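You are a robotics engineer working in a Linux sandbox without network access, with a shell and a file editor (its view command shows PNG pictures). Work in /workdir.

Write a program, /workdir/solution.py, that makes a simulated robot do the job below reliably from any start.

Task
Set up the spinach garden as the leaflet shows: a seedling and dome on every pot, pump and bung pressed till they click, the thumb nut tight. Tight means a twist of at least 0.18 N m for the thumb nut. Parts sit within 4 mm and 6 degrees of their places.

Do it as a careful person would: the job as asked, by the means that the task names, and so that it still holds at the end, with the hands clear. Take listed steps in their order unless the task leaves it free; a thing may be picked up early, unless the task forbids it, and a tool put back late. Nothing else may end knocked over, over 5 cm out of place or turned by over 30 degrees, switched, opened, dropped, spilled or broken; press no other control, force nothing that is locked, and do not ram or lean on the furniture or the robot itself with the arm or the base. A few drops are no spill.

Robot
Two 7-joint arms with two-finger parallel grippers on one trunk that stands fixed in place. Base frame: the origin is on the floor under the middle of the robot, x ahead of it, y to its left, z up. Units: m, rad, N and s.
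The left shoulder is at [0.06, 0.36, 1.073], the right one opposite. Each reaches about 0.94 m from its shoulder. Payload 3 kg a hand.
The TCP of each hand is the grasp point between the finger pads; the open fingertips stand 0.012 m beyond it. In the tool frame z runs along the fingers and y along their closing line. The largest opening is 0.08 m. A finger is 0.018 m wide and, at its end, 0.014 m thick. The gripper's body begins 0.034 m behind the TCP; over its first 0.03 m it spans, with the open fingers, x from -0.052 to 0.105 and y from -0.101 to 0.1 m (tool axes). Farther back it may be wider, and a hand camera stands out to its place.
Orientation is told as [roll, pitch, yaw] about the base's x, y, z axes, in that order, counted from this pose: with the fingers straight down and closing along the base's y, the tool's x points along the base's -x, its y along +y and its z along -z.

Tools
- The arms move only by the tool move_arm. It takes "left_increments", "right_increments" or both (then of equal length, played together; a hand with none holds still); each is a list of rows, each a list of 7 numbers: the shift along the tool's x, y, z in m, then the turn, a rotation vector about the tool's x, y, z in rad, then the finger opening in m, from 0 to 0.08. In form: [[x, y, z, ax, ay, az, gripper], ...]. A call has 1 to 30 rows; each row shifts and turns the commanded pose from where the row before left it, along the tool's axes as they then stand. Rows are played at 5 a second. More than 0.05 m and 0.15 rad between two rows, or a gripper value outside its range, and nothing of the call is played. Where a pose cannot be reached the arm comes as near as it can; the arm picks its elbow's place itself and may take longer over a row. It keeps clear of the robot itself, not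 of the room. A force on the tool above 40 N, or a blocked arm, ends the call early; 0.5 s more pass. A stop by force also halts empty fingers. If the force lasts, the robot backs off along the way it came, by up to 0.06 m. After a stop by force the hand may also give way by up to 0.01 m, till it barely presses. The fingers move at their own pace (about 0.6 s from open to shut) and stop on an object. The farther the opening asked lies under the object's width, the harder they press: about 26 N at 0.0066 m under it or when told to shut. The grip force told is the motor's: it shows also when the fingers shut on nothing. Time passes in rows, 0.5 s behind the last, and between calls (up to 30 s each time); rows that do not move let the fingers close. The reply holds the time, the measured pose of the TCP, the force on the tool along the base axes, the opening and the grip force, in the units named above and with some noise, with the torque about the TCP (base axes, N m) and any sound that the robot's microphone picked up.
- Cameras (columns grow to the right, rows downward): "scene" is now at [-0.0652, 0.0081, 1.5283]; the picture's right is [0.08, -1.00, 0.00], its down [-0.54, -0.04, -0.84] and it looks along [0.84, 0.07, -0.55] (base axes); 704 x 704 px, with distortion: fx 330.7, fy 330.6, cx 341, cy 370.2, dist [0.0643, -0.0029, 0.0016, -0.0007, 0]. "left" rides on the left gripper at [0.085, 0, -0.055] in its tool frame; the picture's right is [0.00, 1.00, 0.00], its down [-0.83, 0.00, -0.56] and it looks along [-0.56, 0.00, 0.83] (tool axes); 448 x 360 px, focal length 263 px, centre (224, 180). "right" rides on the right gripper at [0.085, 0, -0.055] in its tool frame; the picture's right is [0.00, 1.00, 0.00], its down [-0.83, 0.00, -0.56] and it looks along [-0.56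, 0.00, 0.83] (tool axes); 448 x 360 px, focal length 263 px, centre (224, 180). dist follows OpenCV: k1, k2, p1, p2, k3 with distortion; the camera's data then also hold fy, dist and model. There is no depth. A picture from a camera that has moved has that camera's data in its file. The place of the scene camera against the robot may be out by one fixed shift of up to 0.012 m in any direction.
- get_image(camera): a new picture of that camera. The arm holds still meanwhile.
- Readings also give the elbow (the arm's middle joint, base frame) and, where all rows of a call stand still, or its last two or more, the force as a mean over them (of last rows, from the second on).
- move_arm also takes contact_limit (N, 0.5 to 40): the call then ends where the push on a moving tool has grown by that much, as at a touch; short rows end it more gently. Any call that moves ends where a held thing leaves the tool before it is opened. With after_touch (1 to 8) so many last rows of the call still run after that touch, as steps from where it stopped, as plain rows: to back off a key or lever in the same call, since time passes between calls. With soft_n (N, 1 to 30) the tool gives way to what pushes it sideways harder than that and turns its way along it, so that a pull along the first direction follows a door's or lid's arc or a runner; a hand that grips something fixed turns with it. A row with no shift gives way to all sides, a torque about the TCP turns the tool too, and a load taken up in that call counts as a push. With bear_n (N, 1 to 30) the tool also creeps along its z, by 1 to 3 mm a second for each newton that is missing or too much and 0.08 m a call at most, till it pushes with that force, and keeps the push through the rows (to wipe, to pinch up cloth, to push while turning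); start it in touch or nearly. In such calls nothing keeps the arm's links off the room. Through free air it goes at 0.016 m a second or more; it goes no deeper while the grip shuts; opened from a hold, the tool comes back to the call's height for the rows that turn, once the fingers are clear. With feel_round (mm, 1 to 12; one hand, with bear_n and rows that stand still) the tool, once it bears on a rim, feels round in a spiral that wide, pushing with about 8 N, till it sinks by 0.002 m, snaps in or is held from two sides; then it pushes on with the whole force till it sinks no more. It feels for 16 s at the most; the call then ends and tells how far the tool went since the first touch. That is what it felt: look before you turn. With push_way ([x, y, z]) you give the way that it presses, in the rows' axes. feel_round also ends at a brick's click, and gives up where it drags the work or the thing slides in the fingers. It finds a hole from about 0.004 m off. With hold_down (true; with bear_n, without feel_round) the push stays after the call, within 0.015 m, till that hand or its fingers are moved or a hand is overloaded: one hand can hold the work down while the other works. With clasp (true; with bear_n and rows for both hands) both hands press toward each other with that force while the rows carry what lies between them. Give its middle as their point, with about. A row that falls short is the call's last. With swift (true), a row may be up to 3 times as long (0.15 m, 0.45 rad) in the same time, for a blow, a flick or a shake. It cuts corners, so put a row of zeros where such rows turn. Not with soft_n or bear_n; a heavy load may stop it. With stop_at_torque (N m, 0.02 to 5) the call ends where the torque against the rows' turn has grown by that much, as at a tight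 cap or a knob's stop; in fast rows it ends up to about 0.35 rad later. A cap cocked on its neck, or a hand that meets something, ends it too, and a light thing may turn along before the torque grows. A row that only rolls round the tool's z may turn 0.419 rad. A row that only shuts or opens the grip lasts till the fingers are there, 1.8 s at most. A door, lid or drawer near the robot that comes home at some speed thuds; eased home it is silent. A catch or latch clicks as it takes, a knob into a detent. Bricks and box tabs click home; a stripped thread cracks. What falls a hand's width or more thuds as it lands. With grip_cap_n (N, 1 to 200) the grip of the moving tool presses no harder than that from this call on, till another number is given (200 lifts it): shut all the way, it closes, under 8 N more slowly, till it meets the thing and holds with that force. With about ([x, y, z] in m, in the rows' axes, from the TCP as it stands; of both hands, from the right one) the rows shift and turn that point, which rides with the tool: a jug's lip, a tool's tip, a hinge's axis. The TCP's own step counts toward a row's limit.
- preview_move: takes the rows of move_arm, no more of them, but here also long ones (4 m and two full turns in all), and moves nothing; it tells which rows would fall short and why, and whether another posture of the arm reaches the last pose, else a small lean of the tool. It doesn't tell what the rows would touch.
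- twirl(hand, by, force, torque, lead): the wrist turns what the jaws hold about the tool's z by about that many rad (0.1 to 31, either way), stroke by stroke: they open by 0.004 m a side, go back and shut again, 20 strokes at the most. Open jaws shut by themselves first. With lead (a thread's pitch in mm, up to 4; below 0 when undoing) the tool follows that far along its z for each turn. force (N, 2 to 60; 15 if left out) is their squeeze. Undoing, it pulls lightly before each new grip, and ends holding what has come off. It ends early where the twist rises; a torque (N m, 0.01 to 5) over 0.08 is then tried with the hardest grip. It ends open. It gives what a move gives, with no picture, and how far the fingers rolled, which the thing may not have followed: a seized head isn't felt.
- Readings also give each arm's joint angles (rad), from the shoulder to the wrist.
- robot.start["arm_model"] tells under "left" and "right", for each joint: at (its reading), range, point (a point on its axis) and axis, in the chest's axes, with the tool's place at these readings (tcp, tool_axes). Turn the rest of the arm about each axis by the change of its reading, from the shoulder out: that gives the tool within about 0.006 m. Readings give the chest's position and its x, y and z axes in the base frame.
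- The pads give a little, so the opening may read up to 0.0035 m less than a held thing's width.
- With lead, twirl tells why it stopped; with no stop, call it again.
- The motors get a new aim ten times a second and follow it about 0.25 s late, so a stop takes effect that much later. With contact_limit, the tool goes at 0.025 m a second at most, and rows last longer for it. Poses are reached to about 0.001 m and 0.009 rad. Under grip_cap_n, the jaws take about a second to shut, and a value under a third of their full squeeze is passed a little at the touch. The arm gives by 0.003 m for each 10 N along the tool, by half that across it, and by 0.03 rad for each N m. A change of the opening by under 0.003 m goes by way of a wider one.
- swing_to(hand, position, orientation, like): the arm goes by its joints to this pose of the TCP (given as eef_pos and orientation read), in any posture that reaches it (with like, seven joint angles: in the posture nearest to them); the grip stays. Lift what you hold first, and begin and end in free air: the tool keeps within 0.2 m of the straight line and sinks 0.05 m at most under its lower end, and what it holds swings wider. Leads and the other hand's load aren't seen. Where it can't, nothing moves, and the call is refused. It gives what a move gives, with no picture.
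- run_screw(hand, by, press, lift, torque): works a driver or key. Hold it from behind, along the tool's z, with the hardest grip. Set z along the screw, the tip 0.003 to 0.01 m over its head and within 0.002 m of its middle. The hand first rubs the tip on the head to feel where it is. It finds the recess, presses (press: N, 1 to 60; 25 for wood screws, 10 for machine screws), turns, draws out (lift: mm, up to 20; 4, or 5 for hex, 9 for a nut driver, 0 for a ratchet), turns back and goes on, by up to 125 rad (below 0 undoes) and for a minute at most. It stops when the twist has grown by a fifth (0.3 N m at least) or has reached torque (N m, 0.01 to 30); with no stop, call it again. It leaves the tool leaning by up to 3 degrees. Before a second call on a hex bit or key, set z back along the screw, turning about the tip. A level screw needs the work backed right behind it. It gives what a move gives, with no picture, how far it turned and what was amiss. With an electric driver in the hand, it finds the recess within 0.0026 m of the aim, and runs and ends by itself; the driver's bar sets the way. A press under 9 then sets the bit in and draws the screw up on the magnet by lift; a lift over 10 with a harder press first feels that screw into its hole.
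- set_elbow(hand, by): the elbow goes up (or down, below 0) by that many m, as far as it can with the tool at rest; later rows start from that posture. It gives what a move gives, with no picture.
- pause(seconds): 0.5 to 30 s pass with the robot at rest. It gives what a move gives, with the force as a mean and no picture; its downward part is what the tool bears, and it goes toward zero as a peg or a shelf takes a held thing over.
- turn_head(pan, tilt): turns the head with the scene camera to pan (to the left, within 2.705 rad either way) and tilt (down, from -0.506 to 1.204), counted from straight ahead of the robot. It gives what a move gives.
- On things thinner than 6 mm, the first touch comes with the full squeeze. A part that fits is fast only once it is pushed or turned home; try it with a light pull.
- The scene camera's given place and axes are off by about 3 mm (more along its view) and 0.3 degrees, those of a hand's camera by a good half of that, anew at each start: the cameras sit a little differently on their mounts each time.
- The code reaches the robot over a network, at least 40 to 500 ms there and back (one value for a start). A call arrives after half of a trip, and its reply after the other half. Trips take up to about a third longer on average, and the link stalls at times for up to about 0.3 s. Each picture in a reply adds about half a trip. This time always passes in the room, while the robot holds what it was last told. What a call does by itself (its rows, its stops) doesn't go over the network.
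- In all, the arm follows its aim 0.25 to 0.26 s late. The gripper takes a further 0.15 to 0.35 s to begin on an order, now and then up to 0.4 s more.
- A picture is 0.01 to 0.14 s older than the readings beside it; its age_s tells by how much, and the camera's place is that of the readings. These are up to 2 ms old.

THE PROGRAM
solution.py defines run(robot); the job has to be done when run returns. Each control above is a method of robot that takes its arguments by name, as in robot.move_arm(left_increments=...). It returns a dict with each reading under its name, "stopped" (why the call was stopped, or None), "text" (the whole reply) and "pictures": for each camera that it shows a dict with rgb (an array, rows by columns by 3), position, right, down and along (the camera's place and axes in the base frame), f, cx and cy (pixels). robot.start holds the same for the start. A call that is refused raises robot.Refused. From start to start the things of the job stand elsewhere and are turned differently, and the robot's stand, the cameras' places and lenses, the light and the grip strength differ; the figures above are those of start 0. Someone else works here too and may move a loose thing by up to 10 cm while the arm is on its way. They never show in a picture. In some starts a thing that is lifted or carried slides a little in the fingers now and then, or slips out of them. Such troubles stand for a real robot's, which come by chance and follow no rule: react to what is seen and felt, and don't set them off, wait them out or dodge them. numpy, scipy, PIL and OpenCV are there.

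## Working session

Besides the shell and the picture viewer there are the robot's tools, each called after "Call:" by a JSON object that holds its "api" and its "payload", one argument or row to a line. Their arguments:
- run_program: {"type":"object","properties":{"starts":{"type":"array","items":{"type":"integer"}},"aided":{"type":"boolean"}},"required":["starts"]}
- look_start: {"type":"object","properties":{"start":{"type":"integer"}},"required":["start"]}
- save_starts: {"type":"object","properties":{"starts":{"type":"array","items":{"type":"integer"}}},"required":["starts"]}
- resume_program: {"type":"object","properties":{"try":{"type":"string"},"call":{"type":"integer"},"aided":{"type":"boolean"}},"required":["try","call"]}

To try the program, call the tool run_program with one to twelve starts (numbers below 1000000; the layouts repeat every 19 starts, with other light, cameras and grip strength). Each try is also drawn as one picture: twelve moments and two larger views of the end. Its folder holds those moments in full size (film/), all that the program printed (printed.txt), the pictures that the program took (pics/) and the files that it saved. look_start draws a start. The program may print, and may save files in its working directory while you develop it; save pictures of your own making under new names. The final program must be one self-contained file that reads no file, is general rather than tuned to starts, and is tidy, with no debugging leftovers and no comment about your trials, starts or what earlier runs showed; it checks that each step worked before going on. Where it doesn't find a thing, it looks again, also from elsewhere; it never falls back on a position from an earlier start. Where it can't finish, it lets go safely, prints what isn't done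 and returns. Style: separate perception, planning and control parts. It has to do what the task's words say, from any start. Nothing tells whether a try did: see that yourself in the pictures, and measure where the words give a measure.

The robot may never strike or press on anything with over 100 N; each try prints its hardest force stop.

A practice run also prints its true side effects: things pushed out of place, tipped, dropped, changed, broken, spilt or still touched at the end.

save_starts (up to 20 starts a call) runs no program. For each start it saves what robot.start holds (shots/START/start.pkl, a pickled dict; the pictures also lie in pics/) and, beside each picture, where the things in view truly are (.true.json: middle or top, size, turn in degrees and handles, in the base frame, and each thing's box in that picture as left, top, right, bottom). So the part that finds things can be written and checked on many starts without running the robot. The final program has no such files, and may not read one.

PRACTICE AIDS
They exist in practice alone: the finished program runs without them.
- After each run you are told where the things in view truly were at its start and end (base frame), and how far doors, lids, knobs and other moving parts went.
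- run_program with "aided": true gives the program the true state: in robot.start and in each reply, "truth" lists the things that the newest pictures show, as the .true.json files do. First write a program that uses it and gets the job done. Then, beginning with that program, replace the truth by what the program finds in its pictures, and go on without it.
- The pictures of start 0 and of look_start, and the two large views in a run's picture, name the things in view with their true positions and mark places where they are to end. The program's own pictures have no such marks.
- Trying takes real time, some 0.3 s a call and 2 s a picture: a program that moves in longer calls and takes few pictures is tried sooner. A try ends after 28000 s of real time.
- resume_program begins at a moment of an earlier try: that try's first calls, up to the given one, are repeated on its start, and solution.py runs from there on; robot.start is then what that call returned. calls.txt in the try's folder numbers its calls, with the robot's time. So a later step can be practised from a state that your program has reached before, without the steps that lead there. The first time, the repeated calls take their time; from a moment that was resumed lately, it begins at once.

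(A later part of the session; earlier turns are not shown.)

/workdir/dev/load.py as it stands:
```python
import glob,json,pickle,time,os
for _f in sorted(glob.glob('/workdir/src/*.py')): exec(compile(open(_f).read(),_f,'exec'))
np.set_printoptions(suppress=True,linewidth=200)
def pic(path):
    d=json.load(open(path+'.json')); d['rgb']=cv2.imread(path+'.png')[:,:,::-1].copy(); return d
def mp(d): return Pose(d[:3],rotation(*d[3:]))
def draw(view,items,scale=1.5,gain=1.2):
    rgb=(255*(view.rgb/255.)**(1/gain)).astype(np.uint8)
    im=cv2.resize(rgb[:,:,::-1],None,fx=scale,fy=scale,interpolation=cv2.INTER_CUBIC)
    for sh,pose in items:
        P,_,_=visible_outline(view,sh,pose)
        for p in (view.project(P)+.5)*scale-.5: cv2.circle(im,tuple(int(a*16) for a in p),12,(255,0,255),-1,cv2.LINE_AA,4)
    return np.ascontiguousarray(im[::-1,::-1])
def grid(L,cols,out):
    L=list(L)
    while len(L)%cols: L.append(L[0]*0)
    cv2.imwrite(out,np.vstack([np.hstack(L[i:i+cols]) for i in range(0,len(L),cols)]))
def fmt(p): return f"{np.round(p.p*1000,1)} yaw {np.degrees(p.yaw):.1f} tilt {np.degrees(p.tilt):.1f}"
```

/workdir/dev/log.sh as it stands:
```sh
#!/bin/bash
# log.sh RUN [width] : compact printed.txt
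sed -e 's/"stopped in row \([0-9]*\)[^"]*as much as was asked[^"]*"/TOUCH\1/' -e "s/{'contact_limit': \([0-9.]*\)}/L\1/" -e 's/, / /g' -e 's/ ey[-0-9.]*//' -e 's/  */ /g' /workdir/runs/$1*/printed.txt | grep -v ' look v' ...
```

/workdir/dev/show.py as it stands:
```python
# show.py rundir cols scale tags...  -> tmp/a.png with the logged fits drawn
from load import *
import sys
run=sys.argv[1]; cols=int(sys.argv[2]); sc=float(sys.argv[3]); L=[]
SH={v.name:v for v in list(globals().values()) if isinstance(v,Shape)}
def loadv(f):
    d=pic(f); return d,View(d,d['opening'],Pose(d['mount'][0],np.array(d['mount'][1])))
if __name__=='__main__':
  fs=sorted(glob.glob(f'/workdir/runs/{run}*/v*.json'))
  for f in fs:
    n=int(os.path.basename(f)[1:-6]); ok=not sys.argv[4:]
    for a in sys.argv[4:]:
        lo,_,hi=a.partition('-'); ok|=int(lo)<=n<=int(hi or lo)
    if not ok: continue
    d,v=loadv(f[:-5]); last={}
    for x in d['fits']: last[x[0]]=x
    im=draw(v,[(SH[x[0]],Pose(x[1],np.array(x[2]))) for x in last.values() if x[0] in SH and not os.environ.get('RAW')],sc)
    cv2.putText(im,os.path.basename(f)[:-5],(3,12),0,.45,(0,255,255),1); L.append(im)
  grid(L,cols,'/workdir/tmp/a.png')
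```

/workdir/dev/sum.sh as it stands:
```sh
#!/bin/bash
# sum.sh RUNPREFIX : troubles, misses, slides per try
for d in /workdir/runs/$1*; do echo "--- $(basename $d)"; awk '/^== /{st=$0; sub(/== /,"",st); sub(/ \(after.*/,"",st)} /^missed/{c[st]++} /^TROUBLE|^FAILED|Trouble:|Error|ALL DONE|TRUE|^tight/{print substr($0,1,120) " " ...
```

Call:
{"api": "run_program", "payload": {
  "starts": [8,10],
  "aided": true
}}

```text
start 8: the program ran to its end; ended at 604 s after 296 calls; force stops 0; side effects: none; picture: runs/026_start8/film.png
truly, at the start (base frame, m): garden tank middle [0.848, 0.022, 0.778], turned -91.0 degrees; planting deck middle [0.684, 0.314, 0.77], turned -88.0 degrees; net pot middle [0.61, -0.159, 0.77], turned -91.0 degrees; spinach seedling middle [0.677, -0.16, 0.781], turned -91.0 degrees; seedling dome middle [0.745, -0.161, 0.773], turned -91.0 degrees; net pot middle [0.609, -0.227, 0.77], turned -91.0 degrees; spinach seedling middle [0.676, -0.228, 0.781], turned -91.0 degrees; seedling dome middle [0.744, -0.229, 0.773], turned -91.0 degrees; net pot middle [0.608, -0.295, 0.77], turned -91.0 degrees; spinach seedling middle [0.675, -0.296, 0.781], turned -91.0 degrees; seedling dome middle [0.743, -0.297, 0.773], turned -91.0 degrees; net pot middle [0.607, -0.363, 0.77], turned -91.0 degrees; spinach seedling middle [0.674, -0.364, 0.781], turned -91.0 degrees; seedling dome middle [0.742, -0.365, 0.773], turned -91.0 degrees; level stick middle [0.813, -0.162, 0.781], turned -91.0 degrees; lamp post middle [0.878, -0.265, 0.85], turned -91.0 degrees
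truly, at the end (base frame, m): garden tank middle [0.655, 0.025, 0.778], turned -90.0 degrees; planting deck middle [0.64, 0.025, 0.82], turned -89.0 degrees; net pot middle [0.661, -0.058, 0.804], turned -80.0 degrees; spinach seedling middle [0.661, -0.058, 0.819], turned -90.0 degrees; seedling dome middle [0.661, -0.058, 0.842], turned -90.0 degrees; net pot middle [0.661, -0.002, 0.804], turned -90.0 degrees; spinach seedling middle [0.661, -0.001, 0.819], turned -90.0 degrees; seedling dome middle [0.661, -0.001, 0.842], turned -90.0 degrees; net pot middle [0.66, 0.054, 0.804], turned -90.0 degrees; spinach seedling middle [0.66, 0.054, 0.819], turned -90.0 degrees; seedling dome middle [0.66, 0.054, 0.842], turned -90.0 degrees; net pot middle [0.658, 0.11, 0.804], turned -89.0 degrees; spinach seedling middle [0.658, 0.11, 0.819], turned -90.0 degrees; seedling dome middle [0.659, 0.109, 0.842], turned -90.0 degrees; level stick middle [0.602, 0.1, 0.797], turned -66.0 degrees; lamp post middle [0.73, 0.007, 0.842], turned -91.0 degrees
22 -0.52] [ 0.3  1.7 -1.2]
  #293 t599.5 r 1  p[733.9, -65.2, 1052.3] o[0.119, 0.168, 1.239] F[-0.1, -0.5, -0.4] M[-0.03, -0.03, 0.01] w31.2/0.1 ey-0.23 
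  #294 t603.0 r 13  p[580.4, -66.7, 1030.6] o[0.001, 0.002, 0.002] F[-0.12, 0.15, -0.48] M[0.0, -0.02, -0.03] w31.2/0.0 ey-0.29 
  #295 look v295r tool-reading [-0.06  0.04 -0.55] [ 1.2  0.9 -1.8]
   TRUE lamp post [0.73, 0.007, 0.842] -91.0 13
====================================================================================================================================================================================================================================================================================================================================================================================================================================================================================================================================================================================================================================================================================================================================================================================================================================================================================================================================================================================================================================================================================================================================================================================================================================================================================================================================================================================================================================================================================================================================================================================================================================================================================================================================================================================================================================================================================================================================================================================================================================================================================================================================================================================

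start 10: the program ran to its end; ended at 690 s after 365 calls; force stops 0; side effects: none; picture: runs/026_start10/film.png
truly, at the start (base frame, m): garden tank middle [0.837, -0.014, 0.778], turned -106.0 degrees; planting deck middle [0.699, 0.348, 0.77], turned -93.0 degrees; net pot middle [0.616, -0.211, 0.77], turned -90.0 degrees; spinach seedling middle [0.683, -0.211, 0.781], turned -90.0 degrees; seedling dome middle [0.751, -0.211, 0.773], turned -90.0 degrees; net pot middle [0.615, -0.279, 0.77], turned -90.0 degrees; spinach seedling middle [0.682, -0.279, 0.781], turned -90.0 degrees; seedling dome middle [0.75, -0.279, 0.773], turned -90.0 degrees; net pot middle [0.615, -0.347, 0.77], turned -90.0 degrees; spinach seedling middle [0.682, -0.347, 0.781], turned -90.0 degrees; seedling dome middle [0.75, -0.347, 0.773], turned -90.0 degrees; net pot middle [0.615, -0.415, 0.77], turned -90.0 degrees; spinach seedling middle [0.682, -0.415, 0.781], turned -90.0 degrees; seedling dome middle [0.75, -0.415, 0.773], turned -90.0 degrees; level stick middle [0.819, -0.211, 0.781], turned -90.0 degrees; lamp post middle [0.885, -0.313, 0.85], turned -90.0 degrees
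truly, at the end (base frame, m): garden tank middle [0.664, -0.015, 0.778], turned -91.0 degrees; planting deck middle [0.65, -0.015, 0.82], turned -91.0 degrees; net pot middle [0.669, -0.099, 0.804], turned -91.0 degrees; spinach seedling middle [0.67, -0.098, 0.819], turned -91.0 degrees; seedling dome middle [0.669, -0.099, 0.842], turned -76.0 degrees; net pot middle [0.669, -0.042, 0.804], turned -91.0 degrees; spinach seedling middle [0.669, -0.042, 0.819], turned -91.0 degrees; seedling dome middle [0.669, -0.043, 0.842], turned -91.0 degrees; net pot middle [0.669, 0.013, 0.804], turned -91.0 degrees; spinach seedling middle [0.67, 0.013, 0.819], turned -91.0 degrees; seedling dome middle [0.67, 0.013, 0.842], turned -91.0 degrees; net pot middle [0.67, 0.068, 0.804], turned -91.0 degrees; spinach seedling middle [0.671, 0.069, 0.819], turned -91.0 degrees; seedling dome middle [0.67, 0.068, 0.842], turned -91.0 degrees; level stick middle [0.613, 0.061, 0.797], turned -90.0 degrees; lamp post middle [0.735, -0.016, 0.868], turned -91.0 degrees
-0.002, -0.215] F[0.0, 0.0, -0.4] M[0.0, -0.01, -0.03] w43.5/0.1 ey-0.23 
  #364 look v364r tool-reading [ 0.08 -0.02  0.41] [ 1.1 -1.9  0.9]
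    fit thumb nut: [732.7 -16.1 959.4] y-0.5 t0.0 d[-0.8 -0.6 -0. ] m0.57 v1.00
seen thumb nut [-0.8 -0.6 -0. ] 0.0 0.57
  #365 t690.2 r 17  p[677.0, -285.5, 1029.5] o[0.0, -0.002, 1.567] F[-0.12, -0.3, 0.12] M[-0.03, 0.0, 0.01] w79.9/0.1 ey-0.35 
ALL DONE
====================================================================================================================================================================================================================================================================================================================================================================================================================================================================================================================================================================================================================================================================================================================================================================================================================================================================================================================================================================================================================================================================================================================================================================================================================================================================================================================================================================================================================================================================================================================================================================================================================================================================================================================================================================================================================================================================================================================================================================================================================================================================================================================================================================================
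```

```bash
cd /workdir; bash dev/sum.sh 026; bash dev/log.sh 026_start8 175 | sed -n '/== post/,$p' | grep -v ====| head -50
```

```text
--- 026_start10
tight 0.0 0.34 0.25 #358
ALL DONE #365
misses: lamp x2;  hunts: dome 4 x4;  calls #365
--- 026_start8
TROUBLE pot 4 it slipped out of the fingers #127
TROUBLE post it does not sit in its place #270
TROUBLE post the right arm did not get where it was sent (out of reach) #282
TROUBLE post the right arm did not get where it was sent (out of reach) #283
TROUBLE post the right arm did not get where it was sent (out of reach) #284
TROUBLE post the right arm did not get where it was sent (out of reach) #285
TROUBLE post the right arm did not get where it was sent (out of reach) #286
TROUBLE post the right arm did not get where it was sent (out of reach) #287
TROUBLE post the right arm did not get where it was sent (out of reach) #288
FAILED x(arm.aim.p[2] + 0.03, TABLE + 0.16)), opening=step.handling.opening) #288
<run_path>.Trouble: the right arm did not get where it was sent (out of reach) #288
   TRUE lamp post [0.73, 0.007, 0.842] -91.0 13 #295
misses: level stick x1; deck x1;  hunts: post x6;  calls #295
== post (after call 255)
 #256 t475.5 r 17 p[877.6 -264.8 985.6] o[0.002 -0.3 -0.016] F[0.58 -0.19 -0.03] M[0.03 0.0 -0.02] w31.2/0.0 
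 fit post: [ 878.1 -265.1 748. ] y-1.4 t0.0 d[0.1 0.5 0. ] m0.95 v1.00
 #258 t476.9 r 1 p[877.6 -264.5 973.9] o[0.001 -0.302 -0.025] F[0.0 0.0 0.0] M[0.02 0.02 -0.01] w31.2/0.0 
 #259 t480.3 r 13 L3.0 p[879.0 -265.9 921.1] o[0.001 -0.302 -0.025] F[-0.4 -0.3 0.3] M[0.0 -0.02 -0.04] w31.2/0.1 
 #260 t481.6 r 1 {'grip_cap_n': 200} p[878.9 -265.8 920.9] o[0.001 -0.302 -0.025] F[0.04 -0.14 -0.15] M[-0.01 0.02 -0.04] w17.7/23.1 
 fit post: [ 876.3 -265. 747.3] y-0.9 t0.4 d[-1.5 0.1 -0.1] m0.97 v0.50
 #262 t483.9 r 5 p[878.5 -265.7 960.0] o[0.002 -0.3 -0.024] F[0.0 0.1 -1.9] M[0.01 -0.02 -0.02] w11.4/23.4 
 #263 t487.6 r 14 p[729.3 26.5 1006.6] o[-0.002 -0.3 0.003] F[-0.14 -0.79 -0.63] M[-0.2 0.01 0.0] w12.2/23.1 
 fit tank with its deck: [639.2 25. 740. ] y0.2 t0.0 d[-0.4 0.2 -0. ] m0.93 v0.24
 search tank with its deck 0.007 nothing
 #265 t489.2 r 1 p[728.1 26.3 1000.1] o[-0.002 -0.3 0.003] F[-0.6 -1.1 -0.6] M[-0.25 0.02 0.04] w12.2/23.6 
 #266 t496.0 r 30 L3.0 p[726.1 24.9 936.5] o[-0.002 -0.3 0.003] F[0.3 -1.7 0.0] M[-0.25 0.0 -0.01] w12.3/23.8 
 #267 t497.7 r 4 L3.0 p[725.7 24.8 936.0] o[0.0 -0.3 0.003] F[0.4 0.3 1.1] M[-0.15 -0.03 0.02] w12.3/22.8 [TOUCH4]
gap post -2.9
 #268 t499.1 r 1 {'grip_cap_n': 200} p[725.6 25.7 935.9] o[0.0 -0.3 0.003] F[0.13 -0.48 0.05] M[-0.01 -0.03 0.02] w31.3/0.0 
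 #269 t500.7 r 4 p[725.5 24.7 1008.8] o[0.0 -0.3 0.003] F[0.5 -0.5 -0.8] M[0.0 0.03 0.02] w31.3/0.0 
 fit post: [725.9 25.4 766. ] y9.6 t0.0 d[-0.3 0.1 -0. ] m0.26 v0.95
TROUBLE post it does not sit in its place
 #271 t502.1 r 1 p[726.7 26.3 1037.8] o[0.0 -0.3 0.003] F[1.0 0.2 -0.8] M[-0.01 0.03 0.02] w31.3/0.1 
 #272 t503.9 r 5 p[724.2 25.9 1002.2] o[0.002 -0.3 0.003] F[0.0 -0.09 -0.64] M[-0.02 0.0 0.01] w31.3/0.0 
 fit post: [725.7 25.8 766. ] y4.7 t0.0 d[-0.5 0.5 -0. ] m0.27 v0.95
 search r7 0.1s post: [735. 22.1 766. ] y-1.8 t0.0 d[ 8.9 -3.2 -0. ] m0.31 v0.98
 #274 t507.9 r 7 p[605.9 25.1 1003.4] o[-0.002 0.002 -0.002] F[0.14 0.22 0.09] M[-0.01 -0.04 0.01] w80.0/0.1 
 search r180 1.9s post: [836.1 42.6 740. ] y1.2 t0.0 d[110.2 17.6 -20. ] m0.36 v0.81
 search r180 11.8s post: [868.9 22.9 748.7] y3.7 t90.0 d[143.1 -2.1 -11.3] m0.70 v1.00
 fallen1 post: [868.8 22.9 748.7] y3.7 t90.0 d[-0.1 -0. -0. ] m0.70 v1.00
 fallen1 post: [703.7 -1.3 824.7] y9.9 t90.0 d[-0.1 -0. 0. ] m0.63 v1.00
 fallen1 post: [912.1 51.3 748.7] y-0.6 t90.0 d[-0. 2. -0.] m0.72 v1.00
 fallen1 post: [735.2 12.3 824.7] y5.9 t90.0 d[-0.1 -0.1 0. ] m0.51 v1.00
 #276 t526.3 r 16 p[724.8 -92.6 1002.2] o[0.0 0.0 1.571] F[0.04 -0.02 -0.24] M[-0.03 0.01 0.01] w80.0/0.0 
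 search r180 1.7s post: [726.4 -76.9 740. ] y-92.6 t0.0 d[ 0.5 -101.9 -20. ] m0.36 v1.00
 search r180 18.5s post: [ 718.2 -155.1 824.7] y91.9 t90.0 d[ -7.7 -180.1 64.7] m0.54 v1.00
 fallen2 post: [912. 51.2 748.7] y-0.6 t90.0 d[-0.1 -0.1 -0. ] m0.59 v1.00
 fallen2 post: [ 723.8 -151.6 816.2] y92.3 t86.9 d[-0.5 -0.9 -8.5] m0.53 v1.00
 #278 t554.6 r 24 p[691.2 130.8 1006.4] o[0.019 0.037 -1.173] F[-1.49 -20.91 2.26] M[1.61 0.06 1.13] w80.0/0.1 
 #279 t558.2 r 13 p[510.7 32.8 1003.3] o[-0.04 -0.003 -0.031] F[0.14 -0.14 -0.01] M[-0.01 0.01 -0.02] w80.0/0.0 
 #280 t562.3 r 16 p[639.2 -90.7 1000.1] o[0.004 0.003 1.574] F[-0.18 0.06 -0.31] M[0.02 0.01 0.01] w80.0/0.0 
 search r180 1.7s post: [630.7 -83.4 816. ] y0.4 t0.0 d[ -8.5 -108.4 56. ] m0.45 v0.98
 search r180 17.7s post: [554.1 -6. 748.7] y89.7 t90.0 d[-85.1 -31. -11.3] m1.00 v0.22
 fallen3 post: [912. 51.1 748.7] y-0.6 t90.0 d[ 0. -0.1 -0. ] m0.59 v1.00
 #282 t587.1 r 20 p[743.3 -59.5 999.7] o[0.122 0.171 1.245] F[-0.1 0.3 -0.3] M[-0.01 0.02 0.01] w31.2/0.1 ['right hand out of reach approached as far as the arm can: row 5 (ro
TROUBLE post the right arm did not get where it was sent (out of reach)
 #283 t588.2 r 1 p[742.2 -60.5 1009.7] o[0.124 0.169 1.237] F[1.1 -0.6 0.8] M[0.05 -0.03 -0.03] w31.2/0.1 ['right hand out of reach approached as far as the arm can: row 1 (ro
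TROUBLE post the right arm did not get where it was sent (out of reach)
 #284 t589.5 r 1 p[740.2 -61.2 1018.8] o[0.124 0.169 1.237] F[0.0 -0.1 -0.3] M[-0.04 0.03 -0.02] w31.2/0.1 ['right hand out of reach approached as far as the arm can: row 1 (r
TROUBLE post the right arm did not get where it was sent (out of reach)
 #285 t590.6 r 1 p[738.0 -62.0 1028.8] o[0.124 0.171 1.237] F[0.3 0.6 -0.1] M[0.0 0.02 -0.02] w31.2/0.0 ['right hand out of reach approached as far as the arm can: row 1 (row 
TROUBLE post the right arm did not get where it was sent (out of reach)
 #286 t591.6 r 1 p[736.1 -62.7 1037.6] o[0.124 0.169 1.237] F[-0.7 0.4 0.0] M[-0.01 0.01 0.01] w31.2/0.0 ['right hand out of reach approached as far as the arm can: row 1 (row
```

```bash
cd /workdir/dev; RAW=1 python3 show.py 026_start8 3 1 257 261 264 270 275 277; bash log.sh 026_start8 150 | sed -n '/== pot 4/,/== seedling 1/p' | head -14;  bash log.sh 026_start10 150 | sed -n '/== dome 4/,/== post/p' | grep -E 'search|fallen|fit dome'
```

```text
== pot 4 (after call 120)
 #121 t234.7 r 10 p[609.8 -159.9 825.6] o[0.002 0.0 1.548] F[0.38 -0.05 -0.24] M[0.01 -0.01 0.0] w48.7/0.0 
 fit pot: [ 609.7 -159.5 748. ] y-1.0 t0.0 d[ 0.3 -0.6 -0. ] m0.76 v1.00
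 search r7 0.1s pot: [ 609.7 -159.5 748. ] y-1.0 t0.0 d[ 0.3 -0.6 -0. ] m0.76 v1.00
 #123 t236.2 r 1 p[608.6 -159.9 814.0] o[0.002 0.0 1.548] F[-0.9 -0.3 0.3] M[-0.02 0.0 -0.01] w48.7/0.1 
 #124 t237.7 r 4 L3.0 p[609.9 -159.6 798.0] o[0.002 0.0 1.548] F[0.4 0.9 0.8] M[0.01 0.02 0.02] w48.7/0.0 
 #125 t239.6 r 1 {'grip_cap_n': 200} p[609.9 -159.8 798.1] o[0.002 0.0 1.548] F[-0.12 0.14 0.09] M[-0.02 -0.02 0.0] w33.8/22.8 
 fit pot: [ 609.7 -159.8 747.1] y-1.0 t1.4 d[-0.1 -0.5 -0.7] m0.81 v0.76
 #127 t241.8 r 5 p[609.8 -160.1 838.4] o[0.003 0.0 1.548] F[0.2 -0.6 0.9] M[0.0 0.01 -0.01] w0.1/17.6 
TROUBLE pot 4 it slipped out of the fingers
 #128 t243.0 r 2 p[609.3 -160.1 900.0] o[0.0 -0.002 1.55] F[0.5 0.9 0.1] M[-0.02 0.0 -0.04] w48.9/0.1 
 #129 t245.1 r 6 p[608.5 -158.5 825.6] o[0.0 -0.002 1.55] F[0.2 0.07 -0.46] M[0.0 -0.01 -0.01] w48.9/0.1 
 fit pot: [ 609.5 -159.5 748. ] y-1.0 t0.0 d[-0.2 0. -0. ] m0.75 v1.00
 search r7 0.1s pot: [ 609.5 -159.5 748. ] y-1.0 t0.0 d[-0.2 0. -0. ] m0.75 v1.00
 fit dome: [ 750.8 -207.9 748. ] y-0.1 t0.0 d[ 0.4 3.1 -0. ] m0.06 v1.00
 search r7 0.1s dome: [ 747.7 -206.5 748. ] y-0.1 t0.0 d[-2.7 4.5 0. ] m0.08 v1.00
 search r180 0.3s dome: [ 725. -300.7 748. ] y-0.1 t0.0 d[-25.3 -89.7 -12. ] m0.74 v1.00
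 search r180 7.4s dome: [ 748.3 -312.6 767.4] y153.0 t90.0 d[ -2. -101.6 7.4] m0.51 v1.00
 fallen1 dome: [ 725. -300.7 748. ] y-0.1 t0.0 d[0. 0. 0.] m0.74 v1.00
 search r180 0.4s dome: [ 725.9 -301.2 748. ] y-0.1 t0.0 d[-24.4 -90.2 -12. ] m0.87 v1.00
 search r180 8.7s dome: [725.7 -96.5 829.9] y5.7 t90.0 d[-24.6 114.4 69.9] m0.67 v1.00
 fallen2 dome: [ 725.8 -301. 748. ] y-0.1 t0.0 d[ 0.7 -0.4 -0. ] m0.77 v1.00
 fallen2 dome: [ 725.8 -301. 748. ] y-0.1 t0.0 d[-0.2 0.2 -0. ] m0.77 v1.00
 fallen2 dome: [720.4 -22.1 836.5] y-0.3 t98.2 d[-1.1 8. 1.1] m0.53 v0.97
 fit dome: [ 725.8 -300.4 748. ] y-0.1 t0.0 d[0.1 0.6 0. ] m0.86 v1.00
 fallen3 dome: [ 725.8 -300.6 748. ] y-0.1 t0.0 d[0. 0.4 0. ] m0.81 v1.00
 fit dome: [ 726.8 -300.3 748. ] y-0.1 t0.0 d[0. 0.2 0.5] m0.85 v0.85
 search r7 0.4s tank with its deck: [649.1 -15.4 740. ] y-0.5 t0.0 d[-0.1 -0.1 -0. ] m0.90 v0.41
 fit dome: [669.4 -99.3 816.9] y-0.5 t0.0 d[ 0.7 -0.1 0. ] m0.93 v0.89
```

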